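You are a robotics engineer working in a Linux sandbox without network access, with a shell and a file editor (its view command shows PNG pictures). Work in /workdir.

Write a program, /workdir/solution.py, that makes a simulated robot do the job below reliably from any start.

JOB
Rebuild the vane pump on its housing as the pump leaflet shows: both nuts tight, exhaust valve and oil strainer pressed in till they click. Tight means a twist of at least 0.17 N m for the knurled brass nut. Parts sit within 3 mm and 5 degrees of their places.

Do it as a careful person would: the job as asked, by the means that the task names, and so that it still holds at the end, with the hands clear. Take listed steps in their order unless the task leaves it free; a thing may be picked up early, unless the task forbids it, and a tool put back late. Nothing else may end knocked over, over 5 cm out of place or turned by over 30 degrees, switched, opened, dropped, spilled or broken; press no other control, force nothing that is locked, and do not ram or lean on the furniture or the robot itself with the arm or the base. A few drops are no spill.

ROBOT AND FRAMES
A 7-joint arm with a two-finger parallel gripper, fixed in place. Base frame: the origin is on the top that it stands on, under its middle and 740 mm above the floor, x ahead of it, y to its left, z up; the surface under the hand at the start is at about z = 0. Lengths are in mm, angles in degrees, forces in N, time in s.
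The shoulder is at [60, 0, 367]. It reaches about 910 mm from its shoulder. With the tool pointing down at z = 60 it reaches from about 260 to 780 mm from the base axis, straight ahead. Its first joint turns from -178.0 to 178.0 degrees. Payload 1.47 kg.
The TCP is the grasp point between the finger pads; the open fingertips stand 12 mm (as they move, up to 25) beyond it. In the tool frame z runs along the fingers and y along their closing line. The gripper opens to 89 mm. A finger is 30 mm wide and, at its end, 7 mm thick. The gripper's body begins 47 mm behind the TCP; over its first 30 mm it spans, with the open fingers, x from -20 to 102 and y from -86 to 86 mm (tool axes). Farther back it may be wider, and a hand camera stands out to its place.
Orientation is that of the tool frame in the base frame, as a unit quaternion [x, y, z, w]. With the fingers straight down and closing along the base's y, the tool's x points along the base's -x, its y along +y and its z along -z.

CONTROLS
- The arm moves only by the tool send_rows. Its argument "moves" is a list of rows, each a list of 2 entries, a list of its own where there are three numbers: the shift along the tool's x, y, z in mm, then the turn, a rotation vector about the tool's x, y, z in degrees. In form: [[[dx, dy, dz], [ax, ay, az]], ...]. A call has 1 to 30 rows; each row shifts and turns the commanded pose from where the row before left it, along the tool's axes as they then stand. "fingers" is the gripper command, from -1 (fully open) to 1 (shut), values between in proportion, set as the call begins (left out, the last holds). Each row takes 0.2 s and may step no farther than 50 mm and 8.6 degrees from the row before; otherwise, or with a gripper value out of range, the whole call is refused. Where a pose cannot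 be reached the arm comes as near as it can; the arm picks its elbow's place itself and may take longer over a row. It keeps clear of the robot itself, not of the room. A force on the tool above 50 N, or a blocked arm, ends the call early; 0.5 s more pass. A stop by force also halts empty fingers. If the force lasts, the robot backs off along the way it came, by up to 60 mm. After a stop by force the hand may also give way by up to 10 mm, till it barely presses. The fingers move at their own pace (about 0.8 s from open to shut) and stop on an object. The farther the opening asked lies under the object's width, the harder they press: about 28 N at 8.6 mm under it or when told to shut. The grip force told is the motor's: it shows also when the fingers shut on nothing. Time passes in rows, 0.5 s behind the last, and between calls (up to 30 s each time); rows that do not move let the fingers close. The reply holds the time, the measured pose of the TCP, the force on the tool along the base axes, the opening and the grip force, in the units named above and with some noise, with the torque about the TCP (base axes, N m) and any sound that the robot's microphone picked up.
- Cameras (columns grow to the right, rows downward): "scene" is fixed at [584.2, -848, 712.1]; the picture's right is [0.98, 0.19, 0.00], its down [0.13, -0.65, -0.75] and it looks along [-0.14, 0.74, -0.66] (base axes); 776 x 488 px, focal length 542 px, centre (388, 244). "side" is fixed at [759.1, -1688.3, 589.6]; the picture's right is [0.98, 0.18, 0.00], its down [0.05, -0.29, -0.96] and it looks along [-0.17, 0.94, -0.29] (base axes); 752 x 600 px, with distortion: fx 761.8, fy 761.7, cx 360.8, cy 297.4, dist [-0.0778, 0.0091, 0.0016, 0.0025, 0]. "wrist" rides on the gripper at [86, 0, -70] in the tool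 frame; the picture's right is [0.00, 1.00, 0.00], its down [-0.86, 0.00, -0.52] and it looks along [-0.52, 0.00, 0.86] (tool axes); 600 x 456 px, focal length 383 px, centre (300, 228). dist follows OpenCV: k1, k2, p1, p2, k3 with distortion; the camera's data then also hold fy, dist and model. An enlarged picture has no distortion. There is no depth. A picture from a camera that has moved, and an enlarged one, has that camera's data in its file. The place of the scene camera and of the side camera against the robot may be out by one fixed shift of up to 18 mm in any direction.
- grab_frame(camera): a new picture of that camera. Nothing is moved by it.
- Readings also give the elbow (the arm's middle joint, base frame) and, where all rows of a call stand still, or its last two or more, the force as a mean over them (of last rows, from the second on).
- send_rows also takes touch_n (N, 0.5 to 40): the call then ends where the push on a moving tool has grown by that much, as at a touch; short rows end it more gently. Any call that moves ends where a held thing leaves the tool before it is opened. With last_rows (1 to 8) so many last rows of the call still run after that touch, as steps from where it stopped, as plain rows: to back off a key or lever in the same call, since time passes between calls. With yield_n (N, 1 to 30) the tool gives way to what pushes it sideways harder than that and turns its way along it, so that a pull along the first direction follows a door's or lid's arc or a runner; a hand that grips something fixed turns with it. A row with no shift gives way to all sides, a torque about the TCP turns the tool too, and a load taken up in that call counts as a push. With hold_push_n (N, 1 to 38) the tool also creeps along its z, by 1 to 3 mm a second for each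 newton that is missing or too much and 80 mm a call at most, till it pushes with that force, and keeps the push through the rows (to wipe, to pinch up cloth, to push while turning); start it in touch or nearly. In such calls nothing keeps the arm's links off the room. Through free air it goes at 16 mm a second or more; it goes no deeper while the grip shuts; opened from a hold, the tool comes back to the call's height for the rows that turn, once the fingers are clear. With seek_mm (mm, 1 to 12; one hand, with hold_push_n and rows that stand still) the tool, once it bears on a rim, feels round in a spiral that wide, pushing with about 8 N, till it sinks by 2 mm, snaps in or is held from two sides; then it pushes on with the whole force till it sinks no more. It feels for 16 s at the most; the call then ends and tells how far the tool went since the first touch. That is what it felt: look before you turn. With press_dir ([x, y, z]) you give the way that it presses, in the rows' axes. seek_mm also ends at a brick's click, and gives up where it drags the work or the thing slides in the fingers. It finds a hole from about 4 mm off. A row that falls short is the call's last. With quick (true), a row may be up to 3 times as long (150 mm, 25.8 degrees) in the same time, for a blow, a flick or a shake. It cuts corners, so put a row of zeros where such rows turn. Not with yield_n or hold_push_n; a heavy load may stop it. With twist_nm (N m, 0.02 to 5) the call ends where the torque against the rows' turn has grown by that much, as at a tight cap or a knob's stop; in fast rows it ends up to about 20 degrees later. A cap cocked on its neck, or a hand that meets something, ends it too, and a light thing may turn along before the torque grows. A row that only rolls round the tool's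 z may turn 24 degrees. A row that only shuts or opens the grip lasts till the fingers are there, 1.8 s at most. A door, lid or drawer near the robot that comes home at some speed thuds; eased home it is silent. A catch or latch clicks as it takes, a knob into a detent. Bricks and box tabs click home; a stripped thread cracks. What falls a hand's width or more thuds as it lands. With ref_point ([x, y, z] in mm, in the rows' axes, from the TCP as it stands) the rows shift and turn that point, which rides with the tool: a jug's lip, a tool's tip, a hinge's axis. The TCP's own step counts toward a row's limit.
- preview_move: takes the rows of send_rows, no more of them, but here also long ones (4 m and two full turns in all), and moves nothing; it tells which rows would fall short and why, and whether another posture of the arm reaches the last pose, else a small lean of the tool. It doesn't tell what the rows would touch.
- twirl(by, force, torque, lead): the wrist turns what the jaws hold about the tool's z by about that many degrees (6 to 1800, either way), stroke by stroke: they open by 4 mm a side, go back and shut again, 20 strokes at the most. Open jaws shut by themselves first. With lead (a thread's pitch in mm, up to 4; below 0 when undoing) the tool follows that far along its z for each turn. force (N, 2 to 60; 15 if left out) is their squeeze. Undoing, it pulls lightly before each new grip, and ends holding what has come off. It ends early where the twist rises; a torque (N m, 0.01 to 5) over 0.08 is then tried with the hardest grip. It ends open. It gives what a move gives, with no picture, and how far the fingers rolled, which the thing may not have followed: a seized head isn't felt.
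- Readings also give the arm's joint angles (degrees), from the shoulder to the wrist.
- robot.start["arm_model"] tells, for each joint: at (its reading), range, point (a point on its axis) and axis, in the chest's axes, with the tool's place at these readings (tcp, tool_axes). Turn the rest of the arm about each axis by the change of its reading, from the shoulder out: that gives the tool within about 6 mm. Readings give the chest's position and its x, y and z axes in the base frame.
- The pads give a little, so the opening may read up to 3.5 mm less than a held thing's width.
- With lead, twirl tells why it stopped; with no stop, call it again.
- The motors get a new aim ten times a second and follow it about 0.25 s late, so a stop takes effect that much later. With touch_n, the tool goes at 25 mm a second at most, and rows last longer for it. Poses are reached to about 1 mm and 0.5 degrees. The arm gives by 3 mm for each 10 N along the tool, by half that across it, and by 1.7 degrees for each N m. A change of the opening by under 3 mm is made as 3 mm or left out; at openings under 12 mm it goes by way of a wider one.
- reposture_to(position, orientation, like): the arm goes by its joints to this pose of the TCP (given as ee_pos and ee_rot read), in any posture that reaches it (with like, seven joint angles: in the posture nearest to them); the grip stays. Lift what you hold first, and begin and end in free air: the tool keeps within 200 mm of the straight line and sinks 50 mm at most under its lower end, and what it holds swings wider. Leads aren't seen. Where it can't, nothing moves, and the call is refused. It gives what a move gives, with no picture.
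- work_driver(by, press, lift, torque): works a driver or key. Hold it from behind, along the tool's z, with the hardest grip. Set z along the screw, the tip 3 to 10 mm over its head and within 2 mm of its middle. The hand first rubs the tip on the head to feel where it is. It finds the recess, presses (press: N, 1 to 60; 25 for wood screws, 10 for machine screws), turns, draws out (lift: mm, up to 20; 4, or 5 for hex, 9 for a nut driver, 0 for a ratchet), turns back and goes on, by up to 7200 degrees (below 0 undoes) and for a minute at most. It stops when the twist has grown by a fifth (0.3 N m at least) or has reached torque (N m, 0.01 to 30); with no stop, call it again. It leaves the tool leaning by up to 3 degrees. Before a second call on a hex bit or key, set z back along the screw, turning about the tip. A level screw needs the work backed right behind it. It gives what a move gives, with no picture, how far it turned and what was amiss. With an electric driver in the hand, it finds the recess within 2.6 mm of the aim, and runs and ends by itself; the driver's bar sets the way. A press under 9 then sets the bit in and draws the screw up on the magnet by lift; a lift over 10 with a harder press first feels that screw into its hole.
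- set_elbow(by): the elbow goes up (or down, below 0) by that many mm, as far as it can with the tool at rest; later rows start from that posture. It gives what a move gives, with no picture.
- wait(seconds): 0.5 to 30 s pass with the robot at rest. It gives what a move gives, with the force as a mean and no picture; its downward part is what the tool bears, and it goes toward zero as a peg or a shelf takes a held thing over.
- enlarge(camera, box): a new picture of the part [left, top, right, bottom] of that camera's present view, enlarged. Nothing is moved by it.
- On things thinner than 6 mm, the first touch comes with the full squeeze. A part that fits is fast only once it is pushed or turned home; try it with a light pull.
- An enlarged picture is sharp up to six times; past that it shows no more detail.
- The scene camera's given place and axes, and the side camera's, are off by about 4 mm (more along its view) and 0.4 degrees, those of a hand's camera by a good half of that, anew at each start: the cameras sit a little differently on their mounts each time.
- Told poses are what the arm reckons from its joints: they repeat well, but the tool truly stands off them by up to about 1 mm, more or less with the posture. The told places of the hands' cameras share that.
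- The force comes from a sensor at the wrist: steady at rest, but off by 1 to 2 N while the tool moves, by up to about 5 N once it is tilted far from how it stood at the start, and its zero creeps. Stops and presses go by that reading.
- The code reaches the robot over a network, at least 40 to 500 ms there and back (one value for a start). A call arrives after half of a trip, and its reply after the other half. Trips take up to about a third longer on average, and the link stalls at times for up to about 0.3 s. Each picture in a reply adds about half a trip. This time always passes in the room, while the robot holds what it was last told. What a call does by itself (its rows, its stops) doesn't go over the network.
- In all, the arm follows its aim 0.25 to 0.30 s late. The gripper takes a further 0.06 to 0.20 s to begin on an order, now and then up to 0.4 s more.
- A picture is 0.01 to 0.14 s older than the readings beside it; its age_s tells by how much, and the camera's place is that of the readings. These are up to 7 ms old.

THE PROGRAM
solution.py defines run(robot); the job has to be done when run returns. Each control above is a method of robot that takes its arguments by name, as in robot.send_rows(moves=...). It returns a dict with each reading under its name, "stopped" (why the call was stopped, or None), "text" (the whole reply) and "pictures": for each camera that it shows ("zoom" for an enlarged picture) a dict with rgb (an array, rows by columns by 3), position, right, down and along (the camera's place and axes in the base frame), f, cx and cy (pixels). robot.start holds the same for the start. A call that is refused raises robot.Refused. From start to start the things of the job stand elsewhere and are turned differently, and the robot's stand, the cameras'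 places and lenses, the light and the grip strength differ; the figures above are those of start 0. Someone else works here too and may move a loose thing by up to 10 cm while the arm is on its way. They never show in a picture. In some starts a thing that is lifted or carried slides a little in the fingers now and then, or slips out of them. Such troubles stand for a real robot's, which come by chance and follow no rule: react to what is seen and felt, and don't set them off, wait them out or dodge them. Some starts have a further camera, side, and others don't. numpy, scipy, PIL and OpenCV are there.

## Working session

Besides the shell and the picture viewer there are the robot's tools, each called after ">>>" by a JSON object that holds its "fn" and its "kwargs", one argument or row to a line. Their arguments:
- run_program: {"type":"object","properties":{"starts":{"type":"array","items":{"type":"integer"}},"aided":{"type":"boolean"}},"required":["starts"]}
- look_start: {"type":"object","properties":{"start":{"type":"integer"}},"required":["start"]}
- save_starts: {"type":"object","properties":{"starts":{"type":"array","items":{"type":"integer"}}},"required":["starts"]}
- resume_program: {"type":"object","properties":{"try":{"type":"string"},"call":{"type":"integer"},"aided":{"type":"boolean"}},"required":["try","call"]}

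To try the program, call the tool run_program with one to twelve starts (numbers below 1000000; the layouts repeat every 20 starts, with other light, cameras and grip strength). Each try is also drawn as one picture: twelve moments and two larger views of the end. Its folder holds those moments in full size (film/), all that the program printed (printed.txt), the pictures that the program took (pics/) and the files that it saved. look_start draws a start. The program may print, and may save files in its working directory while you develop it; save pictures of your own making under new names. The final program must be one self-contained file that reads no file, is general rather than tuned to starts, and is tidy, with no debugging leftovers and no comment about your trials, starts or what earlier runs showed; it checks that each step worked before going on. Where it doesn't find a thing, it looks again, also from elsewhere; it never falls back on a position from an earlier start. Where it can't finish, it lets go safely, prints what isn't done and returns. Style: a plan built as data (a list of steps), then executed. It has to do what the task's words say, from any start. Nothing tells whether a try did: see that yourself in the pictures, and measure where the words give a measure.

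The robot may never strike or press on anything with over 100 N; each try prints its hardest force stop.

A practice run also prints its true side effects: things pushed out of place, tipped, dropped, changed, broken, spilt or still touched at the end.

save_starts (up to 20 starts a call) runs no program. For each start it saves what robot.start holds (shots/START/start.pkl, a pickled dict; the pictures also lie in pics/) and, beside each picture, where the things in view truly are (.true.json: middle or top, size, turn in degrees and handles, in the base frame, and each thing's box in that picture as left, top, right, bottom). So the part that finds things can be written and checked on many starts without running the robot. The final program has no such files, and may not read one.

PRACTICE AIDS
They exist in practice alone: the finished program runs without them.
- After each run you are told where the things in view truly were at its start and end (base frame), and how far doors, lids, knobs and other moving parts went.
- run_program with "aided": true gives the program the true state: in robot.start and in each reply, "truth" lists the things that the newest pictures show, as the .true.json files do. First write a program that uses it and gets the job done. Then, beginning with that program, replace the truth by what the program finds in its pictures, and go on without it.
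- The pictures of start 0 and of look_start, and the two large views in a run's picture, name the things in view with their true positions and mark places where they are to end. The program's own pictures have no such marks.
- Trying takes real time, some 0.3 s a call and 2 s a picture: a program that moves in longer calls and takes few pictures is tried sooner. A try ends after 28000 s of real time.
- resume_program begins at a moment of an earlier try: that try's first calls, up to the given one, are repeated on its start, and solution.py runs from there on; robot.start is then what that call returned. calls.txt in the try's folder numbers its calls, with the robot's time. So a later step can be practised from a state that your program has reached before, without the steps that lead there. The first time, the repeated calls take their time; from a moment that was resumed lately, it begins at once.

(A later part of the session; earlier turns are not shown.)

```bash
cd /workdir; cat src/i_work.py
```

```text
# ---------------------------------------------------------------- handling the parts

class Handler:
    """Picks parts up, carries them and sets them down.

    spot is where the part in work was last known to be; misses are the tool poses at which picks
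    have failed, and taken_at that of the last pick; away leads back to free air while the hand is down at a part.
    """

    def __init__(self, finder):
        self.finder, self.eyes, self.arm, self.bench = finder, finder.eyes, finder.arm, finder.bench
        self.kind = self.grasp = self.spot = self.away = self.taken_at = None
        self.misses = []

    @property
    def frame(self):
        """The pose of the held part."""
        return self.arm.tool @ self.grasp.hold

    def rise(self, height, speed=80.0):
        self.arm.move(shifted(self.arm.aim, EZ * height), speed)

    def misses_at(self, tool):
        return sum(np.linalg.norm((tool - miss)[:3, 3]) < 15 and abs(tool[:3, 1] @ miss[:3, 1]) > 0.94 for miss in self.misses)

    def approach(self, part, grasps):
        """Brings the open hand over a part for the first of these grasps that the arm can get to."""
        obstacles, barred = self.bench.obstacles(), []
        for grasp in grasps:
            tool = grasp.tool_for(part.frame)
            if len(barred) > 12:
                break
            if self.misses_at(tool) > 1 or any(np.linalg.norm(change_between(tool, other)) < 10 for other in barred):
                continue
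            if abs(self.arm.opening - grasp.opening) > 3:
                self.arm.open_to(grasp.opening)
            try:
                self.arm.travel(shifted(tool, grasp.away), obstacles, onward=[tool])
            except NoWay:
                barred.append(tool)
                continue
            note('grasp', part.kind.name, grasp.grip.width, carry(grasp.hold, grasp.grip.point), 'pick', np.linalg.norm(split(tool)[0]), split(tool)[1], 'place', np.linalg.norm(split(grasp.tool_for(grasp.goal))[0]), split(grasp.tool_for(grasp.goal))[1])
            return grasp
        raise NoWay(f"the hand cannot get at the {part.kind.name}")

    def confirm(self, part):
        """Takes a last look at a part from just above it and gives it as it lies now."""
        kind = part.kind
        view = self.eyes.screened(self.eyes.snap(part.middle, kind.shape.radius + 15))
        self.bench.forget(part)
        if part.sure and view.shows(part.skin).mean() < 0.6:
            return part
        seen = best_of(settle(view, kind, frame) for frame in [part.frame] + best_matches(view, kind.shape, [part.frame], 6))
        note('hover', seen.middle, seen.middle - part.middle, seen.quality)
        if seen.quality < 0.9:
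            rivals = [other for other in self.finder.spot_all(view, lookalikes(kind))
                      if not part.sure or abs(other.middle[2] - part.middle[2]) < 1]
            rival = best_of([seen] + rivals)
            if rival.quality > max(BELIEVABLE, seen.quality + 0.05) and not seen.lies_like(rival):
                note('rival', rival.kind.name, rival.middle, rival.kind.rest_of(rival.frame), rival.quality)
                self.bench.add(rival)
                raise Trouble(f"the {kind.name} lies otherwise than it seemed")
        if seen.quality < BELIEVABLE - 0.1 * part.sure:
            raise Trouble(f"the {kind.name} is not where it was seen")
        if not part.lies_like(seen, 7):
            self.bench.add(seen)
            raise Trouble(f"the {kind.name} has moved")
        return seen

    def reach_down(self, part, grasps):
        """Lowers the fingers beside a part; gives the part as it lies and the grasp that was chosen."""
        arm = self.arm
        self.spot = part.middle
        grasp = self.approach(part, grasps)
        part = self.confirm(part)
        tool = grasp.tool_for(part.frame)
        tips = carry(tool, hand_at(grasp.opening).corners)[:, 2].min()
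        overlap = part.skin[:, 2].max() - tips
        self.away = np.array(grasp.away)
        arm.move(shifted(tool, self.away / self.away[2] * (overlap + 5)), 60)
        if not arm.follow(arm.straight(arm.corrected(tool), 12) + [arm.corrected(tool)] * 2, touch_n=4):
            if arm.tool[2, 3] - tool[2, 3] > (1.2 if grasp.opening else 3.0):
                self.misses.append(tool)
                raise Trouble(f"the fingers met something beside the {part.kind.name}")
        if overlap < 4.5:
            arm.alight()
        return part, grasp

    def pick(self, part, grasps):
        arm = self.arm
        untried_first = sorted(grasps, key=lambda grasp: self.misses_at(grasp.tool_for(part.frame)))
        part, grasp = self.reach_down(part, untried_first)
        point = carry(inverse(arm.tool) @ part.frame, grasp.grip.point) * (1, 0, 1)
        hold = shifted(grasp.hold, point - carry(grasp.hold, grasp.grip.point))
        self.kind, self.grasp = part.kind, Grasp(grasp.grip, hold, grasp.goal)
        arm.open_to(grasp.grip.width - 10)
        note('gripped', arm.opening, arm.reading['grasp_force'], arm.force, 'err', (arm.tool - grasp.tool_for(part.frame))[:3, 3])
        if not self.holding():
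            self.misses.append(arm.tool)
            arm.open_to(grasp.opening)
            raise Trouble(f"the fingers did not close on the {part.kind.name} as they should")
        if part.kind.flat and part.floor > self.bench.floor_at(part.middle) + 4:
            self.bench.posts.append(part.middle + 0.8 * (part.skin - part.middle) - EZ * np.ptp(part.skin[:, 2]))
        self.away, self.taken_at = None, arm.tool
        self.lift()

    def lift(self):
        """Lifts the part that was just gripped: straight up, or also outward where the robot's mounting plate overhangs it."""
        arm, obstacles, load = self.arm, self.bench.obstacles(), (self.kind.shape, self.grasp.hold)
        free = shifted(arm.aim, EZ * 12)
        ends = [shifted(arm.aim, at_height(polar(out, arm.kinematics.azimuth(free)), HOVER)) for out in (0, 20, 40)]
        way = max((arm.straight(end, 80, free) for end in ends),
                  key=lambda frames: min(5, *(arm.room(frame, obstacles, load) // 1 for frame in frames)))
        arm.glide(arm.straight(free, 25) + way)
        self.check_grip()

    def back_out(self):
        away, self.away = self.away, None
        if away is not None:
            self.arm.move(shifted(self.arm.aim, away), 60)

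    def shove(self, part, shoves):
        """Slides a part along the floor and looks where it has got to."""
        arm = self.arm
        seen, grasp = self.reach_down(part, shoves)
        stroke, start = (grasp.goal - part.frame)[:3, 3], arm.tool
        arm.follow([shifted(arm.aim, -EZ * grasp.grip.depth)] * 2)
        arm.feel(shifted(arm.aim, stroke), 16, 9)
        note('shoved', stroke, (arm.tool - start)[:3, 3], arm.force)
        self.spot = seen.middle + (arm.tool - start)[:3, 3]
        arm.follow([shifted(arm.aim, 3 * EZ - unit(stroke))] * 2)
        self.back_out()
        self.finder.fallen.add(part.kind)
        self.finder.look_again(part.kind, self.spot)

    def holding(self):
        return self.grasp is not None and -1.6 < self.grasp.grip.width - self.arm.opening < self.grasp.grip.give

    def check_grip(self):
        self.spot = self.frame[:3, 3]
        if not self.holding():
            raise Trouble(f"the {self.kind.name} has left the fingers")

    def carry_over(self, rise):
        tool = self.grasp.tool_for(self.grasp.goal)
        try:
            self.arm.travel(shifted(tool, EZ * rise), self.bench.obstacles(), (self.kind.shape, self.grasp.hold), [tool])
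        finally:
            self.check_grip()

    def fit_hold(self, view, slack, reaches, sink=0.0, tilt=0.0):
        """The held part's pose in the tool frame and its quality, starting from its having sunk and tilted so far.

        slack is for shifts across the pads, along the closing line and up, and turns about the tool's axes.
        """
        shape, point, axes = self.kind.shape, self.grasp.grip.point, view.tool[:3, :3]
        ways = np.column_stack([np.cross(axes[:, 1], EZ), axes[:, 1], EZ])
        frame = nudged(view.tool @ self.grasp.hold @ pose(point), np.append(-EZ * sink, axes[:, 1] * tilt)) @ pose(-point)
        for reach in reaches:
            lever = frame[:3, :3] @ -point
            basis = np.block([[ways, np.radians(np.cross(axes.T, lever)).T], [np.zeros((3, 3)), axes]])
            frame = fit([view], shape, frame, basis * slack, reach)
        return agreement(view, shape, frame), inverse(view.tool) @ frame

    def measure_hold(self, view=None):
        """Fits the held part in a picture, allowing for its having slid or tilted where enough of it shows beside the pads.

        Tells whether all is well, as against a large part that has swung right round in the grip.
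        """
        kind, grasp = self.kind, self.grasp
        view = view or self.eyes.snap(carry(self.frame, kind.shape.middle), kind.shape.radius + 15)
        quality, hold = self.fit_hold(view, (0.5, 0.15, 0.3, 0.05, 0.1, 0.5), [1])
        note('held', carry(hold, grasp.grip.point) - carry(grasp.hold, grasp.grip.point), turn_vector(hold @ inverse(grasp.hold)), quality)
        slid = [((0.5, 0.15, 2, 0.05, 5, 1), [2], sink) for sink in (0, 3, 6, 9, -3) if kind.flat or kind.round]
        rolled = [((2, 0.15, 2, 0.1, 5, 3), [3, 1.5], *start) for start in product((0, 4), range(-14, 15, 7))
                  if kind.flat or kind.stemmed]
        for tries, enough, least in ((slid, 0.85, 0.6), (rolled, 0.6, 0.7)):
            if tries and quality < enough:
                other = max((self.fit_hold(view, *arguments) for arguments in tries), key=lambda match: match[0])
                note('  slid?', carry(other[1], grasp.grip.point) - carry(grasp.hold, grasp.grip.point), turn_vector(other[1] @ inverse(grasp.hold)), other[0])
                if other[0] > max(quality + 0.12, least):
                    quality, hold = other
        if quality > 0.45 and grasp.grip.width - self.arm.opening < 3.6:
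            grasp.hold = hold
        view.screens.append((kind.shape, view.tool @ grasp.hold))
        return quality > 0.25 or not kind.flat

    def lower(self, start, way, touch):
        """Goes down from a tool pose by that far, or till it meets something; the lighter the touch, the slower at first and at last."""
        frames, gone = [], 0.0
        while gone < way:
            gone += 3.0 if 15 < gone < way - 9 else min(1.0, touch / 2)
            frames.append(shifted(start, -EZ * min(gone, way)))
        self.arm.follow(frames + frames[-1:], touch_n=touch)

    def descend(self, tool, height, touch):
        """Goes down to a tool pose, feeling its way from a little above that height over it."""
        above = shifted(tool, EZ * (height + 9))
        self.arm.move(above, 60)
        self.lower(self.arm.corrected(above), height + 9, touch)
        note('  lower', (self.arm.tool - tool)[:3, 3], self.arm.force, bool(self.arm.reading['stopped']))

    def release(self):
        self.arm.ease()
        if self.grasp:
            self.spot = self.frame[:3, 3]
            self.arm.open_to(self.grasp.opening)
            self.grasp = None

    def free_spots(self, part):
        """Places on the bare bench, in easy reach and with room for the hand, nearest first."""
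        bench = self.bench
        bare = ndimage.binary_closing(bench.bare_cells(self.eyes.overview()))
        cells = np.rint((bench.obstacles(but=part).points[:, :2] - bench.cells[0, 0, :2]) / bench.CELL).astype(int)
        bare[tuple(cells.clip(0, len(bare) - 1).T[::-1])] = False
        room = ndimage.distance_transform_edt(bare) * bench.CELL - part.kind.shape.radius
        reach = bench.distances(self.arm.kinematics.shoulder)
        cost = bench.distances(part.middle) / 4 + abs(reach - 470).clip(60) - 4 * room.clip(0, 60)
        cost[room < 15] = np.inf
        while np.isfinite(cost.min()):
            place = bench.cells.reshape(-1, 3)[cost.argmin()]
            cost[bench.distances(place) < 110] = np.inf
            yield place

    def restage(self, planner):
        """Brings a part to where it is easier to take, turned further upright if that can be done."""
        part = planner.part
        grasps = planner.staging_grasps(list(islice(self.free_spots(part), 6)))
        note('restage', part.rest, [part.kind.rest_of(g.goal)[0] for g in grasps[:1]])
        try:
            self.pick(part, grasps)
        except NoWay:
            try:
                return self.shove(part, planner.shoves())
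            finally:
                self.bench.forget(part)
        return self.set_down()

    def set_down(self):
        kind = self.kind
        self.carry_over(HOVER)
        height, touch = (5, 1.5) if self.measure_hold() else (HOVER - 10, 9)
        self.descend(shifted(self.grasp.tool_for(self.grasp.goal), -EZ * 2.2), height, touch)
        self.release()
        self.rise(HOVER)
        self.finder.look_again(kind, self.spot)

    def put_away(self):
        """Sets the held part down on the bench, the way up that it was to be let go; failing that, puts it back."""
        kind, goal = self.kind, self.grasp.goal
        for place, yaw in product(islice(self.free_spots(Part(kind, self.frame)), 3), (0, 60, -60, 120, -120)):
            self.grasp.goal = kind.grounded(turn(EZ * yaw) @ goal[:3, :3], place, 0.0)
            try:
                return self.set_down()
            except NoWay:
                if not self.grasp:
                    return None
        if np.linalg.norm((self.arm.tool - self.taken_at)[:2, 3]) > 50:
            raise NoWay(f"there is no place to set the {kind.name} down")
        self.misses += [self.taken_at] * 2
        self.descend(shifted(self.taken_at, -EZ * 2), 5, 1.5)
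        return self.withdraw()

    def get_clear(self):
        """Draws the hand up out of the work and sets down what it still holds."""
        arm = self.arm
        arm.ease()
        if not self.holding():
            self.release()
        self.back_out()
        lowest = carry(arm.tool, hand_at(arm.opening).corners)[:, 2].min()
        if self.grasp:
            lowest = min(lowest, carry(self.frame, self.kind.shape.skin)[:, 2].min())
        clear = STUD_TOP + 25 if np.linalg.norm((arm.tool - self.bench.pump)[:2, 3]) < 90 else HOVER + 10
        if lowest < clear - 3:
            self.rise(clear - lowest, 30 if self.grasp else 60)
        if self.grasp:
            self.put_away()

    def withdraw(self):
        self.release()
        self.get_clear()

    def stand_back(self):
        """Lets go of anything still held, on whatever is under it, and lifts the hand well clear."""
        if self.holding():
            self.lower(self.arm.aim, self.arm.aim[2, 3], 2)
        self.withdraw()
        self.rise(max(0.0, 200 - self.arm.aim[2, 3]))


# ---------------------------------------------------------------- fitting the parts

FIRMEST = 44.0


@dataclass
class Step:
    """A part and its seat in the pump's frame.

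    mouth is how far above its seat the part first meets the pump; proud, how far above its
    seat it stops by itself; drop, how far above that it is let go, for the fingers' sake.
    finish is what is done to it from there. straddle is the opening at which the fingertips
    can press on it. host is the fitted part that takes it, where that is not the housing.
    Where it sticks, it is worked in with the force push, and turned by twist at each step.
    """
    kind: Kind
    seat: tuple
    mouth: float
    proud: float = 0.0
    drop: float = 0.0
    straddle: float = 0.0
    finish: Callable = None
    host: Kind = None
    push: float = 7.0
    twist: float = 0.0

    @property
    def carried(self):
        """How far above its seat the part is carried."""
        return self.proud + self.drop

    @property
    def lowest(self):
        """How far above its seat the way down ends; a part that is not dropped is taken a little farther, to feel it land."""
        return self.carried - (0.0 if self.drop else 1.2)

    @property
    def touch(self):
        """The force that ends the way down."""
        return min(3.5, self.push / 2)


class Fitter:
    """Carries out the steps. pump is the pump's pose as last seen from close by."""
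    TRIES = 12

    def __init__(self, robot, kinds):
        self.robot, self.arm = robot, Arm(robot)
        self.bench = Bench(self.arm.kinematics.shoulder)
        self.eyes = Eyes(robot, self.arm, self.bench)
        self.finder = Finder(self.eyes, kinds)
        self.hand = Handler(self.finder)
        self.pump = None

    def seat_of(self, step):
        """A step's seat in the pump's frame, following its host's play; a round part's x axis points outward."""
        for part in self.bench.fitted:
            if part.kind is step.host:
                host = inverse(self.bench.pump) @ part.frame
                return pose(host[:3, 3] * (1, 1, 0), yaw=wrap(bearing(host[:3, 0]), 180)) @ pose(step.seat)
        return pose(step.seat, yaw=bearing(step.seat) * step.kind.round)

    def measure_pump(self, view):
        assembly = self.bench.assembly()
        frame = fit([view], assembly, self.bench.pump, (0.7, 0.7, 0.3, 0, 0, 0.2), 1.8)
        note('pump', (frame - self.bench.pump)[:3, 3], turn_vector(frame @ inverse(self.bench.pump))[2], agreement(view, assembly, frame))
        self.pump = frame if agreement(view, assembly, frame) > 0.45 else self.bench.pump

    def planner_for(self, part, step):
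        seat = self.bench.pump @ self.seat_of(step)
        around = self.bench.floor_at(carry(self.bench.pump, at_height([(0, 20), (0, 40)], 0.0))).min()
        return Planner(self.arm.kinematics, self.bench, part, shifted(seat, EZ * step.carried), max(seat[2, 3], around), self.rise_for(step))

    @staticmethod
    def rise_for(step):
        """How far above its goal a part is clear of the studs."""
        return max(HOVER, STUD_TOP + 22 - step.seat[2] - step.carried - step.kind.shape.skin[:, 2].min())

    def fetch(self, step):
        """Takes the step's part in a grasp that can fit it, setting it down in between if need be."""
        for _ in range(5):
            part = self.finder.find(step.kind, self.hand.spot)
            planner = self.planner_for(part, step)
            try:
                return self.hand.pick(part, planner.fitting_grasps())
            except NoWay:
                self.hand.restage(planner)
        raise Trouble(f"the {step.kind.name} cannot be taken the right way")

    def height(self, step):
        """How far the held part is above its seat."""
        middle = step.kind.shape.middle
        return carry(self.hand.frame, middle)[2] - carry(self.pump @ self.seat_of(step), middle)[2]

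    @property
    def goal(self):
        """Where the held part is to be let go, going by the last look at the pump."""
        return self.pump @ inverse(self.bench.pump) @ self.hand.grasp.goal

    def insert(self, step):
        """Offers the held part to the pump; where it is stopped short, feels and looks for the way in."""
        arm, hand = self.arm, self.hand
        self.offer(step)
        worm, seek, look = partial(self.work_in, step), partial(arm.seek, force=4), partial(self.realign, step)
        for remedy in (worm, look, worm, partial(seek, 2.5), look, worm, partial(seek, 4), look, worm, worm, look):
            if not self.is_down(step):
                remedy()
                note('  remedy', getattr(remedy, 'func', remedy).__name__, self.height(step), arm.force)
            if not self.is_down(step):
                hand.lower(arm.aim, self.height(step) - step.lowest, step.touch)
        note('  down', self.height(step) - step.carried, (hand.frame - self.goal)[:3, 3], arm.force)
        if not self.is_down(step):
            raise Trouble(f"the {step.kind.name} does not go in")

    def offer(self, step):
        """Brings the held part over the pump, measures both in one picture, and lowers the one onto the other."""
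        hand = self.hand
        hand.carry_over(self.rise_for(step))
        view = self.eyes.snap(carry(hand.frame, step.kind.shape.middle) - EZ * 25, 62)
        if not hand.measure_hold(view):
            raise Trouble(f"the {step.kind.name} has swung round in the fingers")
        self.measure_pump(view)
        tool = shifted(hand.grasp.tool_for(self.goal), EZ * (step.lowest - step.carried))
        hand.descend(tool, step.mouth - step.lowest, step.touch)

    def draw_back(self, step):
        self.arm.ease()
        self.hand.rise(step.mouth + 4 - self.height(step), 20)

    def realign(self, step):
        """Looks at a stuck part; a large one that stands well off its way in is drawn up and offered again."""
        hand, skin = self.hand, step.kind.shape.skin
        hand.measure_hold()
        astray = np.linalg.norm((carry(hand.frame, skin) - carry(self.goal, skin))[skin[:, 2] < 1, :2], axis=1).max()
        note('  astray', astray)
        if step.kind.flat and astray > 2.5:
            self.draw_back(step)
            self.offer(step)

    def work_in(self, step):
        """Works a stuck part down, turning it so that the fingers move away from the studs."""
        askew = wrap(bearing(self.pump[:3, 1]) - bearing(self.arm.aim[:3, 1]), 180)
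        pivot = pose(self.hand.frame[:3, 3])
        self.arm.worm(step.push, pivot @ pose(yaw=np.copysign(step.twist, askew)) @ inverse(pivot))

    def is_down(self, step):
        self.hand.check_grip()
        return self.height(step) < step.carried + 1.3

    def fingertips_over(self, point, heading, opening):
        """The upright tool pose with the fingertips at a point of the pump's frame."""
        return tool_pose(carry(self.pump, point) + EZ * tip_length(opening), heading)

    def fingertip_height(self):
        return self.arm.tool[2, 3] - tip_length(self.arm.opening) - self.pump[2, 3]

    def reach_for(self, point, opening, headings):
        """Brings the empty hand, upright, with its fingertips to a point of the pump's frame."""
        arm, obstacles = self.arm, self.bench.obstacles()
        self.hand.withdraw()
        arm.open_to(opening)
        for heading in headings:
            tool = self.fingertips_over(point, heading, opening)
            with suppress(NoWay):
                if obstacles.hand_room(hand_at(opening), tool) > 1:
                    arm.travel(shifted(tool, EZ * max(10, STUD_TOP + 25 - point[2])), obstacles, onward=[tool])
                    return arm.move(tool, 50)
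        raise Trouble("there is no room for the hand at the pump")

    def touch_top(self, step, height):
        """Lowers the fingertips onto a part that stands up to that height above its seat."""
        arm = self.arm
        headings = bearing(self.pump[:3, 0]) + np.array([0, 180, 30, 210, -30, 150])
        headings = sorted(headings, key=lambda heading: abs(wrap(heading - arm.kinematics.azimuth(self.pump))) > 90)
        self.reach_for(carry(self.seat_of(step), step.kind.face + EZ * (height + 4.5)), step.straddle, headings)
        arm.feel(shifted(arm.aim, -EZ * (height + 6)), 7, 3)

    def press_flush(self, step):
        """Pushes the seal into its recess; the harder it was pushed, the more the arm's own error is allowed for."""
        self.touch_top(step, step.proud + 1)
        for force, leeway in ((26, 1.0), (40, 2.2)):
            self.arm.bear(force)
            note('press', force, self.fingertip_height(), self.arm.force)
            if self.fingertip_height() < HOUSING.solids[0].high + leeway:
                return
        raise Trouble("the seal does not go flush")

    def tighten(self, step):
        """Runs a nut down its thread till the twist is well over what counts as tight, then snugs it with the hardest grip."""
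        arm = self.arm
        headings = arm.kinematics.azimuth(self.pump) + np.array([40, 0, 80])
        self.reach_for(np.add(step.seat, EZ * (step.proud + 7)), 35, headings)
        for _ in range(8):
            reply = arm.take_in(self.robot.twirl(by=1800, force=15, torque=NUT_TWIST, lead=NUT_LEAD))
            note('twirl', self.fingertip_height(), arm.joints, arm.opening, arm.force)
            if "torque asked for" in (reply["stopped"] or ""):
                for _ in range(2):
                    arm.take_in(self.robot.twirl(by=60, force=60, torque=SNUG_TWIST, lead=NUT_LEAD))
                    note('snug', self.fingertip_height(), arm.joints, arm.opening, arm.force)
                return
            if self.fingertip_height() < step.seat[2] + 2:
                break
        raise Trouble("the nut does not come tight")

    def start_in(self, step):
        """Pushes a held plug into its port; where it stays up on the rim, draws it back and inserts it afresh."""
        arm = self.arm
        for again in range(3):
            if again:
                self.draw_back(step)
                self.insert(step)
            arm.bear(26, lambda: arm.clicked or self.height(step) < -2)
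            note('push', self.height(step), arm.force, arm.opening, arm.clicked)
            if arm.clicked or self.height(step) < step.proud - 0.9:
                return
        raise Trouble(f"the {step.kind.name} does not enter its port")

    def press_in(self, step):
        """Starts a plug in while it is still in the grip, then presses it flat with the shut fingers; it has to click."""
        arm = self.arm
        if self.hand.holding():
            self.start_in(step)
        self.touch_top(step, step.proud)
        arm.bear(FIRMEST, lambda: arm.clicked and arm.force[2] > 24)
        note('press', self.fingertip_height(), arm.force, arm.clicked)
        if not arm.clicked and abs(self.fingertip_height() - step.seat[2] - step.kind.face[2] + 0.5) > 0.7:
            raise Trouble(f"the {step.kind.name} does not click")

    def sight(self, view, step, height):
        """The step's part, if the view shows it at that height above its seat."""
        kind, seat = step.kind, shifted(self.seat_of(step), EZ * height)
        view.screens[1:] = [(kind.shape, self.pump @ seat)]
        self.measure_pump(view)
        view.screens[1:] = [(self.bench.assembly(), self.pump), (SHAFT, self.pump)]
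        frame = fit([view], kind.crown, self.pump @ seat, (1, 1, 0.2, 0, 0, 2), 1.5)
        found = inverse(self.pump) @ frame
        error, quality = change_between(seat, found), agreement(view, kind.crown, frame)
        coloured = kind is STRAINER or colour_share(view, kind.crown, kind.tint, frame) > 0.3
        note('sight', height, error, quality, colour_share(view, kind.crown, kind.tint, frame))
        if quality > 0.5 and coloured and np.linalg.norm(error[:3]) < 2.5:
            return Part(kind, self.bench.pump @ found, quality - 0.1 * np.linalg.norm(error[:3]))
        return None

    def inspect(self, step):
        """The step's part at or above its seat, as seen from where the hand is or else from either side."""
        point, radius = carry(self.pump @ self.seat_of(step), step.kind.shape.middle), max(45, step.kind.shape.radius + 12)
        across, heights = bearing(self.pump[:3, 1]), {0} if self.arm.clicked else {0, step.proud}
        for side in (None, across, across + 180):
            view = self.eyes.snap(point, radius) if side is None else self.eyes.look(point, radius, 220, [side])
            if part := best_of(filter(None, (self.sight(view, step, height) for height in heights))):
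                return part
        stuck = filter(None, (self.sight(view, step, height) for height in np.arange(2, step.mouth + 1, 2)))
        return best_of(part for part in stuck if part.quality > 0.55)

    def rise_of(self, part, step):
        return part.frame[2, 3] - self.bench.pump[2, 3] - step.seat[2]

    def carry_out(self, step):
        """Does a step, trying again after a mishap, till the part is seen at its seat."""
        hand = self.hand
        hand.spot, self.pump = self.bench.pump[:3, 3], self.bench.pump
        brought = finished = False
        for _ in range(self.TRIES):
            try:
                hand.get_clear()
                part = self.inspect(step) if brought else None
                if part and self.rise_of(part, step) < 1.5 and (finished or not step.finish):
                    return self.bench.fitted.append(part)
                finished = False
                if not part:
                    note('fetch', brought)
                    brought = False
                    self.fetch(step)
                    brought, self.arm.clicked = True, False
                    self.insert(step)
                elif self.rise_of(part, step) > step.proud + 1.5:
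                    note('TAMP', self.rise_of(part, step))
                    self.touch_top(step, self.rise_of(part, step))
                    self.arm.bear(12)
                if step.finish:
                    step.finish(self, step)
                hand.release()
                finished = True
            except (Trouble, self.robot.Refused) as trouble:
                print(f"Trying again: {trouble}.")
                note('TROUBLE', trouble)
                self.finder.fallen.add(step.kind)
        raise Trouble(f"the {step.kind.name} could not be fitted")
```

```bash
cd /workdir; cat src/f_arm.py | sed -n 130,253p; echo ------; cat dev/valvetest.py; echo ------; cat dev/vstat.py; echo ------; cat src/z_run.py
```

```text
        for _ in range(8):
            step = (0.22 * self.force * (1, 1, 0)).clip(-0.7, 0.7) - EZ * np.clip(0.25 * (force - self.force[2]), -1, 1)
            arrived = self.follow([shifted(twist @ self.aim, step)] * 2)
            note('    worm', (self.tool - start)[:3, 3], (self.aim - start)[:3, 3], self.force)
            if not arrived or (start - self.tool)[2, 3] > 1.5 and self.force[2] < force - 2.5:
                return

    def seek(self, width, force):
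        """Feels round in a spiral, pushing down, and follows the held part as far as it sinks."""
        self.follow([self.aim] * 3, hold_push_n=force, press_dir=(-self.aim[2, :3]).tolist(), seek_mm=width)

    def ease(self):
        """Takes the strain out of the arm where it still bears on something."""
        for _ in range(5):
            if np.linalg.norm(self.force) > 5:
                give = self.aim[:3, :3] @ (self.force @ self.aim[:3, :3] * COMPLIANCE)
                self.follow([shifted(self.aim, give)] * 3)

    def open_to(self, width):
        rows = 3 + int(abs(width - self.opening) / 18) + 3 * (min(width, self.opening) < 12)
        self.follow([self.aim] * rows, fingers=float(np.clip(1 - 2 * width / FULL_OPENING, -1, 1)))

    def coordinates(self, frame, roll):
        """Azimuth, distance and height round the shoulder, lean, and the heading that suits this wrist roll."""
        lean, heading = split(frame)
        azimuth = self.kinematics.azimuth(frame)
        distance = np.linalg.norm((frame[:3, 3] - self.kinematics.shoulder)[:2])
        return np.array([azimuth, distance, frame[2, 3], *(turn(-EZ * azimuth) @ lean),
                         azimuth - roll + wrap(heading - azimuth + roll)])

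    def frame_at(self, coordinates):
        azimuth, distance, height, *lean, heading = coordinates
        position = (*(self.kinematics.shoulder[:2] + polar(distance, azimuth)), height)
        return tool_pose(position, heading, turn(EZ * azimuth) @ lean)

    def routes(self, goal, roll):
        """Ways to a goal that swing round the shoulder, from the lowest to the highest; then those that first step aside."""
        ends = self.coordinates(self.aim, self.joints[6]), self.coordinates(goal, roll)
        lowest = max(ends[0][2], ends[1][2])
        heights = [lowest] + [z for z in (130, 190, 260, 340, 420) if z > lowest + 20]
        yield self.swept(ends) or [goal]
        for aside, height, drawn_in in product((0, 25, -25), heights, (False, True)):
            vias = [ends[0] + (aside, 0, 0, 0, 0, 0, aside), ends[1].copy()]
            for via in vias:
                via[2] = height
                if drawn_in:
                    via[1], via[3:6] = np.clip(via[1], 300, 520), via[3:6] / 3
            if drawn_in or not aside:
                yield self.swept([ends[0], *vias, ends[1]]) or [goal]

    def swept(self, stops):
        """Poses, one for each row, on the way through these coordinates."""
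        frames = []
        for a, b in zip(stops, stops[1:]):
            change = abs(b - a)
            length = np.linalg.norm([np.radians(change[0]) * max(a[1], b[1]), *change[1:3]])
            lean = np.radians(max(np.linalg.norm(a[3:6]), np.linalg.norm(b[3:6])))
            angle = change[6] + np.linalg.norm(change[3:6]) + lean * change[0]
            count = int(np.ceil(max(length / 30, angle / 8.3) - 1e-6))
            frames += [self.frame_at(a + (b - a) * (i + 1) / count) for i in range(count)]
        return frames

    def room(self, frame, obstacles, load):
        """The least distance of the hand and its load from the bench and all on it."""
        hand = hand_at(self.opening)
        gaps = [obstacles.hand_room(hand, frame), carry(frame, hand.corners)[:, 2].min()]
        if load:
            shape, hold = load
            gaps += [obstacles.part_room(shape, frame @ hold), carry(frame @ hold, shape.skin)[:, 2].min()]
        return min(gaps)

    def is_clear(self, frames, obstacles, load, margin):
        """Whether the arm has room, and hand and load keep a margin; they may come closer where the way begins and ends."""
        ends = [(end[:3, 3], self.room(end, obstacles, load) - 1) for end in (self.aim, frames[-1])]
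        for frame in frames:
            needed = min(margin, *(gap + 0.15 * max(0, np.linalg.norm(frame[:3, 3] - end) - 50) for end, gap in ends))
            if self.room(frame, obstacles, load) < needed:
                return False
        joints = self.joints
        least = min(0.0, obstacles.link_room(self.kinematics.link_points(joints)) - 1)
        for frame in frames:
            joints = self.kinematics.solve(frame, joints)
            if not self.kinematics.allows(joints, -2) or obstacles.link_room(self.kinematics.link_points(joints)) < least:
                return False
        return True

    def can_follow(self, frames):
        sparse = frames[::-1][::(len(frames) - 1) // 30 + 1][::-1]
        return "would fall short" not in self.robot.preview_move(moves=self.rows(sparse))["text"]

    def travel(self, goal, obstacles, load=None, onward=()):
        """Goes to a goal by a clear way, provided the poses onward can be reached from there.

        load is the (shape, pose in the tool frame) of a held part.
        """
        joints = self.kinematics.natural(goal)
        if joints is not None and obstacles.link_room(self.kinematics.link_points(joints)) > -5:
            obstacles = obstacles.admitting(self.kinematics.link_points(self.joints), carry(self.aim, hand_at(self.opening).corners))
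            tail = [frame for a, b in zip([goal, *onward], onward) for frame in self.straight(b, 150, a)]
            clear = (frames for margin in ((16, 6) if load else (16,)) for frames in self.routes(goal, joints[6])
                     if self.is_clear(frames, obstacles, load, margin))
            for frames in islice(clear, 3):
                if self.can_follow(frames + tail):
                    self.glide(frames)
                    return self.straighten(joints, obstacles, load)
        note('noway', goal[:3, 3], split(goal), joints, self.joints)
        raise NoWay("there is no clear way for the arm")

    def straighten(self, joints, obstacles, load):
        """Takes up these joint angles where the elbow has wandered far from them and there is room."""
        goal = self.aim
        frames = [self.kinematics.forward(between)[0] for between in np.linspace(self.joints, joints, 9)]
        needed = min(15, self.room(goal, obstacles, load) - 3)
        if abs(joints - self.joints).max() > 25 and all(self.room(frame, obstacles, load) > max(needed, 8) for frame in frames):
            note('straighten', self.joints, max(np.linalg.norm(f[:3, 3] - goal[:3, 3]) for f in frames))
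            told = nudged(goal, -self.bias)
            try:
                self.take_in(self.robot.reposture_to(position=told[:3, 3].tolist(), like=joints.tolist(),
                                                     orientation=Rotation.from_matrix(told[:3, :3]).as_quat().tolist()))
            except self.robot.Refused:
                return
            note('   ->', self.joints, self.tool[:3, 3] - goal[:3, 3])


------
def _run(robot):
    full=make_plan();plan=[s for s in full if s.kind in (TALL_RING,PLATE,SHORT_RING,COVER,VALVE)]
    f=Fitter(robot,[s.kind for s in full])
    if execute(f,plan[:-1]): return
    step=plan[-1];h=f.hand;ALL=Planner.TILTS;f.finder.fallen.add(VALVE)
    for tilt in TRIALS:
        try:
            h.get_clear();f.pump=f.bench.pump;Planner.TILTS=ALL
            part=f.finder.find(VALVE,h.spot)
            for _ in range(3):
                if part.rest==1 and np.linalg.norm((part.frame-f.pump)[:2,3])>70: break
                h.restage(f.planner_for(part,step));part=f.finder.find(VALVE,h.spot)
            if tilt is not None: Planner.TILTS=(tilt,-tilt)
            gs=f.planner_for(part,step).fitting_grasps();Planner.TILTS=ALL
            if not gs: note('NOGRASP',tilt);h.restage(f.planner_for(part,step));continue
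            h.pick(part,gs);lying=h.taken_at@h.grasp.hold
            note('TRIAL',tilt,np.degrees(np.arctan2(-h.grasp.hold[0,2],-h.grasp.hold[2,2])),carry(h.grasp.hold,h.grasp.grip.point))
            f.insert(step);note('END',f.height(step))
            f.draw_back(step);h.rise(25);h.grasp.goal=lying;h.set_down()
        except (Trouble,robot.Refused) as t: note('TROUBLE',t)
    h.get_clear()
TRIALS=(24,8,40,16,32,0,24,16,8)
------
import glob,re,sys
num=lambda s:[float(x) for x in re.findall(r'-?\d+\.?\d*(?:e-?\d+)?',s.split('s]',1)[1])]
rows=[]
for f in sorted(glob.glob('/workdir/runs/%s*/log.txt'%sys.argv[1])):
    t=open(f).read()
    for T in t.split(' TRIAL ')[1:]:
        L=T.split(' END ')[0].split('\n');head=L[0];L=[l for l in L[1:] if 's]' in l]
        lo=[i for i,l in enumerate(L) if ' lower ' in l]
        if not lo: continue
        pre=L[:lo[0]+1];held=[num(l) for l in pre if 's] held' in l][0];sl=[num(l) for l in pre if 'slid?' in l]
        rem=[l.split()[3][:4]+' '+l.split()[4] for l in L if ' remedy ' in l]
        rows.append((head.split()[0].zfill(2),f[-11:-8],' '.join(head.split()[1:3]),'q',held[-1],[(s[0],s[2],s[4],s[-1]) for s in sl],'touch',round(num(pre[-1])[2]+3.4,1),*rem))
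    print(f[-11:-8],t.count('NOGRASP'),re.findall('TROUBLE (.{30})',t))
for r in sorted(rows,key=lambda r:r[:2]): print(*r)
------
# ---------------------------------------------------------------- the plan

def stage(rotor, ring, vane, level, height, drop):
    return [Step(rotor, (0, 0, level), mouth=SHAFT_TOP - level, straddle=24),
            Step(ring, (0, 0, level), mouth=STUD_TOP - level, straddle=66),
            *(Step(vane, (x, 0, level), mouth=height, drop=drop, host=rotor) for x in (-19.9, 19.9))]


def make_plan():
    """The leaflet's steps, in its order."""
    return [Step(SEAL, (0, 0, 28), mouth=57, proud=5.2, drop=5.3, straddle=17.5, finish=Fitter.press_flush, push=4, twist=4),
            *stage(TALL_ROTOR, TALL_RING, BROWN_VANE, level=34, height=26, drop=13.8),
            Step(PLATE, (0, 0, 60), mouth=STUD_TOP - 60, drop=4.2, straddle=40),
            *stage(SHORT_ROTOR, SHORT_RING, GREEN_VANE, level=66, height=16, drop=11.1),
            Step(COVER, (0, 0, 82), mouth=STUD_TOP - 82, straddle=40),
            *(Step(WASHER, (*stud, 90), mouth=STUD_TOP - 90, drop=8.2, straddle=9) for stud in STUDS),
            *(Step(NUT, (*stud, 91.6), mouth=STUD_TOP - 91.6, proud=5.5, straddle=9, finish=Fitter.tighten) for stud in STUDS),
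            Step(STRAINER, (*STRAINER_PORT, 90), mouth=7, proud=4.2, finish=Fitter.press_in, host=COVER),
            Step(VALVE, (*VALVE_PORT, 90), mouth=7, proud=4.6, finish=Fitter.press_in, host=COVER, push=15)]


def execute(fitter, plan):
    """Does the steps in their order; gives those that are left undone."""
    left = list(plan)
    try:
        fitter.finder.take_stock()
        while left:
            note('=====', left[0].kind.name, fitter)
            fitter.carry_out(left[0])
            left.pop(0)
    except (Trouble, Missing, fitter.robot.Refused) as trouble:
        print(f"Giving up: {trouble}.")
    return left


def run(robot):
    plan = make_plan()
    fitter = Fitter(robot, [step.kind for step in plan])
    left = execute(fitter, plan)
    for leave in (fitter.hand.get_clear, fitter.hand.stand_back):
        with suppress(Trouble, robot.Refused):
            leave()
    print(f"Not done: {', '.join(step.kind.name for step in left)}." if left else "The pump is rebuilt.")
```

```bash
cd /workdir; ls runs | tail -25; cat /tmp/inj.sh; df -h /workdir | tail -1
```

```text
039_start142
039_start143
039_start144
039_start145
039_start146
039_start147
040_start145
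041_start148
041_start149
041_start150
041_start151
041_start152
041_start153
041_start154
041_start155
041_start156
041_start157
041_start158
041_start159
042_start131
042_start136
042_start139
042_start145
042_start146
042_start149
cd /workdir; dev/resume.sh 039_start145 496 >/dev/null; cat >> solution.py <<E

_ins=Fitter.insert;_mp=Fitter.measure_pump;_first=[1]
def _mp2(self,view):
    _mp(self,view);self.pump=shifted(self.pump,(self.arm.tool[:3,:2]@np.array($1))*(1,1,0))
def _ins2(self,step):
    if _first:
        _first.pop();Fitter.measure_pump=_mp2;self.offer(step);Fitter.measure_pump=_mp
    else: _ins(self,step)
Fitter.insert=_ins2
E
/dev/vda        252G  3.0G   79G   4% /
```

```bash
cd /workdir; sed -n 1,129p src/f_arm.py; python3 dev/vstat.py 042
```

```text
# ---------------------------------------------------------------- moving the arm

class Trouble(Exception):
    """Something did not go as meant; the step may be tried again."""


class NoWay(Trouble):
    """There is no clear way to a pose; nothing has moved."""


COMPLIANCE = np.array([0.2, 0.2, 0.35])


class Arm:
    """Sends the arm to poses.

    aim is the commanded pose, from which each row counts. bias is what has to be added to the
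    tool's readings for them to agree with the told places of the hand's camera. tare is the
    force that was read when the hand was last in free air.
    """

    def __init__(self, robot):
        self.robot, self.reading = robot, robot.start
        self.kinematics = Kinematics(robot.start)
        self.bias, self.pictures = np.zeros(6), 0
        self.aim, self.doubt = self.tool, 1.0
        self.clicked, self.tare = False, np.zeros(3)

    @property
    def tool(self):
        return nudged(pose(self.reading["ee_pos"], Rotation.from_quat(self.reading["ee_rot"]).as_matrix()), self.bias)

    @property
    def joints(self):
        return np.array(self.reading["joint angles"], float)

    @property
    def opening(self):
        return float(self.reading["opening"])

    @property
    def force(self):
        return self.reading["wrist_force"] - self.tare

    def agree_with(self, tool):
        """Learns the bias from the tool's pose as a picture tells it."""
        self.pictures += 1
        change = change_between(self.tool, tool) / min(self.pictures, 4)
        self.bias, self.aim = self.bias + change, nudged(self.aim, change)

    def take_in(self, reply, aim=None):
        """Notes a reply. Without a known aim, the measured pose has to stand for it."""
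        self.reading = reply
        for sound in re.findall("snap|click|pop", "".join(re.findall("heard:.*", reply["text"]))):
            self.clicked = sound != "pop"
        if aim is None:
            self.aim, self.doubt = self.tool, 1 + self.force @ self.force / 4
        else:
            self.aim = aim
        return reply

    def rows(self, frames):
        steps = [inverse(a) @ b for a, b in zip([self.aim, *frames], frames)]
        return [[step[:3, 3].round(4).tolist(), turn_vector(step).round(4).tolist()] for step in steps]

    def follow(self, frames, **options):
        """Goes through these poses, one row each; tells whether it got to the end."""
        for first in range(0, len(frames), 30):
            batch = frames[first:first + 30]
            reply = self.robot.send_rows(moves=self.rows(batch), **options)
            arrived = not reply["stopped"] and "out of reach" not in reply["text"]
            way = unit((batch[-1] - batch[0])[:3, 3])
            on_line = "row's line" in reply["text"] and way.any()
            self.take_in(reply, batch[-1] if on_line or arrived and "hold_push_n" not in options else None)
            if on_line:
                self.aim = shifted(self.aim, way * (way @ (self.tool - self.aim)[:3, 3]))
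            if not arrived:
                return False
        return True

    def straight(self, goal, speed, start=None):
        """Poses on the straight way to a goal, for a speed in mm/s."""
        start = self.aim if start is None else start
        change = change_between(start, goal)
        count = int(max(np.linalg.norm(change[:3]) / (0.2 * speed), np.linalg.norm(change[3:]) / 8)) + 1
        return [nudged(start, change * (i + 1) / count) for i in range(count)]

    def glide(self, frames):
        """A move through free air, ending at rest."""
        if not self.follow(frames + [frames[-1]] * 2):
            raise Trouble(f"the arm stopped short ({self.reading['stopped'] or 'out of reach'})")
        if np.linalg.norm(self.force) < 8:
            self.tare = self.tare + self.force
        trust = self.doubt / (1 + self.doubt)
        self.aim, self.doubt = nudged(self.aim, trust * change_between(self.aim, self.tool)), trust + 0.02

    def move(self, goal, speed=80.0):
        self.glide(self.straight(goal, speed))

    def corrected(self, goal):
        """What to aim at for a goal straight below, given how the tool now stands off its aim."""
        return shifted(goal, 0.4 * (self.aim - self.tool)[:3, 3])

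    def feel(self, goal, speed, touch):
        """Moves toward a goal till the push grows by touch; tells whether it met something."""
        return not self.follow(self.straight(goal, speed), touch_n=touch)

    def bear(self, force, till=lambda: False):
        """Pushes straight down in small steps up to a force, easing any pull to the side."""
        start = self.tool
        for _ in range(14):
            if self.force[2] > force - 2.5 or till():
                return
            aside = (0.5 * (start - self.tool)[:3, 3] + 0.12 * self.force) * (1, 1, 0)
            arrived = self.follow([shifted(self.aim, aside - EZ * min(2.5, 0.22 * (force - self.force[2])))] * 4)
            note('    bear', (self.tool - start)[:3, 3], (self.aim - start)[:3, 3], self.force, self.opening)
            if not arrived:
                return

    def alight(self):
        """Sinks the last millimetres, till the fingertips rest lightly on the floor."""
        for _ in range(7):
            if self.force[2] < 0.8:
                self.follow([shifted(self.aim, -EZ * 0.6)] * 2)
                note('    alight', self.tool[2, 3], self.force)

    def worm(self, force, twist=np.eye(4)):
        """Pushes down in small steps, each with a twist, and gives way to the side, as a chamfer leads, till the tool sinks."""
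        start = self.tool
131 0 ['the exhaust valve does not go ']
136 0 []
139 1 ['there is no clear way for the ']
145 0 []
146 0 []
149 0 []
00 131 -42.3 [-7.81 q 0.13 [(1.87, -3.88, -1.88, 0.8)] touch 13.3 work 13.49 real 13.87 work 12.18 seek 12.12 real 12.17 work 10.88 seek 10.14 real 10.24 work 7.35 work 6.78 real 7.01
00 136 -42.3 [-7.28 q 0.61 [(-3.3, 2.65, -2.13, 0.86)] touch 6.4 work 4.6
00 139 -42.3 [-6.7 q 0.63 [(-2.36, 2.11, -0.89, 0.88)] touch 5.6
00 145 42.3 [ q 0.45 [(0.45, 0.52, -5.14, 0.6), (2.65, -2.95, -6.19, 0.65)] touch 7.7 work 5.2
00 146 -42.3 [-7.08 q 0.12 [(-3.22, 5.22, -1.93, 0.39), (1.24, -0.87, -18.52, 0.5)] touch 8.0 work 6.01
00 149 42.3 [ q 0.23 [(1.16, 1.61, -0.81, 0.65)] touch 7.1 work 7.12 real 7.0 work 5.72
08 131 -34.3 [ q 0.37 [(-0.03, -1.07, 5.38, 0.87)] touch 7.8 work 5.99
08 131 8.0 [-0.16 q 0.66 [(-0.16, 0.15, -4.96, 0.88)] touch 6.5 work 6.63 real 6.59 work 6.69 seek 4.2
08 136 -34.3 [ q 0.34 [(-0.02, -0.81, -1.57, 0.48), (-1.13, -0.72, -10.99, 0.5)] touch 7.0 work 5.78
08 136 -34.3 [-0.04 q 0.32 [(-0.97, 1.08, 6.0, 0.86)] touch 7.4 work 5.64
08 139 -34.3 [ q 0.61 [(-1.6, 2.11, 1.84, 0.85)] touch 6.3 work 4.64
08 139 -34.3 [-0.23 q 0.28 [(1.16, -2.23, 5.39, 0.71)] touch 9.5 work 7.76 real 8.61 work 7.2 seek 7.78 real 9.21 work 7.94 seek 7.3 real 4.88
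08 145 34.3 [ q 0.16 [(-0.13, 0.02, -8.07, 0.56), (0.84, -0.44, -12.35, 0.75)] touch 7.5 work 5.79
08 145 34.3 [ q 0.18 [(-1.1, -1.73, 3.5, 0.53), (1.17, -0.23, -17.18, 0.76)] touch 7.3 work 5.4
08 146 -34.3 [-0.19 q 0.78 [(-1.16, 1.44, 1.42, 0.92)] touch 5.6
08 146 -34.3 [ q 0.72 [(-0.35, 0.28, 1.2, 0.9)] touch 7.4 work 5.71
08 149 34.3 [ q 0.41 [(-0.14, -0.14, -7.71, 0.87)] touch 7.4 work 5.82
08 149 34.3 [ q 0.37 [(0.03, 0.13, -8.89, 0.87)] touch 7.5 work 5.92 real 6.69 work 4.47
16 131 -26.3 [ q 0.75 [(0.4, -1.04, -0.24, 0.8)] touch 6.2 work 4.0
16 131 16.0 [-0.15 q 0.8 [(-0.29, -0.6, -0.14, 0.79)] touch 6.9 work 6.78 real 6.93 work 6.82 seek 5.84
16 136 -26.3 [ q 0.69 [(0.47, -0.9, -0.27, 0.8)] touch 7.2 work 5.67
16 136 -26.3 [-0.48 q 0.8 [(0.41, -0.31, -0.13, 0.82)] touch 8.2 work 6.43 real 6.81 work 4.77
16 139 -26.3 [ q 0.76 [(0.87, -1.21, 0.08, 0.8)] touch 6.7 work 5.05
16 139 -26.3 [ q 0.78 [(0.81, -1.25, -0.52, 0.83)] touch 7.5 work 5.64
16 145 26.3 [ q 0.52 [(-0.19, -0.29, -1.03, 0.61), (1.91, -3.22, -1.71, 0.69)] touch 7.3 work 5.66
16 145 26.3 [-0.1 q 0.6 [(-0.11, -0.1, -1.04, 0.68)] touch 7.4 work 5.77
16 146 -26.3 [ q 0.69 [(0.25, -0.86, 0.43, 0.75)] touch 7.0 work 5.39
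16 146 -26.3 [-0.7 q 0.76 [(-0.45, 0.12, 0.99, 0.74)] touch 7.8 work 5.69
16 149 26.3 [ q 0.77 [(0.01, 0.01, -0.42, 0.78)] touch 7.7 work 6.15 real 6.27 work 4.6
16 149 26.3 [ q 0.74 [(-0.1, -0.11, -1.39, 0.75)] touch 7.5 work 5.96 real 6.65 work 4.67
24 131 -18.3 [ q 0.73 [(0.71, -1.65, -1.51, 0.85)] touch 6.9 work 5.26
24 131 -24.0 [ q 0.74 [(0.94, -1.1, -1.15, 0.88)] touch 7.4 work 5.46
24 136 -18.3 [ q 0.86 [] touch 6.7 work 5.15
24 136 -18.3 [ q 0.77 [(0.75, -0.97, -0.94, 0.81)] touch 6.8 work 5.02
24 139 -18.3 [-0.33 q 0.73 [(0.21, -0.21, -1.0, 0.84)] touch 7.4 work 5.59
24 139 -18.3 [-0.14 q 0.69 [(0.12, -0.48, -1.31, 0.73)] touch 6.7 work 4.84
24 145 18.3 [ q 0.71 [(-0.16, 0.21, -1.85, 0.74)] touch 7.1 work 5.46
24 145 18.3 [-0.35 q 0.61 [(-0.22, 0.13, -1.82, 0.76)] touch 6.8 work 5.26
24 146 -18.3 [-0.5 q 0.65 [(0.13, -0.67, -1.63, 0.76)] touch 7.6 work 6.04 real 6.81 work 5.21
24 146 -18.3 [ q 0.67 [(-0.54, 0.38, 0.6, 0.69)] touch 7.2 work 5.43
24 149 18.3 [-0.24 q 0.81 [(-0.29, -0.2, -0.72, 0.81)] touch 7.9 work 6.11 real 6.33 work 4.62
24 149 18.3 [-0.06 q 0.73 [(-0.18, -0.03, -0.73, 0.75)] touch 7.5 work 5.81
32 131 -10.3 [ q 0.76 [(0.52, -0.49, -2.08, 0.92)] touch 6.0 work 4.39
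32 136 -10.3 [ q 0.75 [(0.57, -1.09, -2.06, 0.86)] touch 7.3 work 5.49
32 139 -10.3 [ q 0.69 [(0.32, -0.81, -1.73, 0.73)] touch 6.7 work 5.14
32 145 10.3 [-0.07 q 0.54 [(-0.28, 0.39, 1.26, 0.78)] touch 6.8 work 4.9
32 146 -10.3 [ q 0.69 [(-0.29, 0.38, -1.94, 0.81)] touch 7.8 work 6.19 real 7.25 work 5.67
32 149 10.3 [-0.36 q 0.74 [(-0.28, 0.08, 1.3, 0.78)] touch 7.2 work 5.67
40 131 -2.3 [10.94 q 0.21 [(-0.23, -2.16, -3.46, 0.91)] touch 6.3 work 4.83
40 136 -2.3 [10.4 q 0.73 [(0.13, -0.54, -2.3, 0.8)] touch 6.3 work 4.53
40 145 2.3 [-0.48 q 0.45 [(-0.19, 0.66, -4.44, 0.81)] touch 6.4 work 4.75
40 146 2.3 [-0.29 q 0.63 [(-0.23, 0.41, -1.41, 0.68)] touch 7.6 work 5.99 real 7.09 work 5.29
40 149 2.3 [-0.08 q 0.66 [(-0.07, 0.32, -5.43, 0.86)] touch 7.0 work 5.18
```

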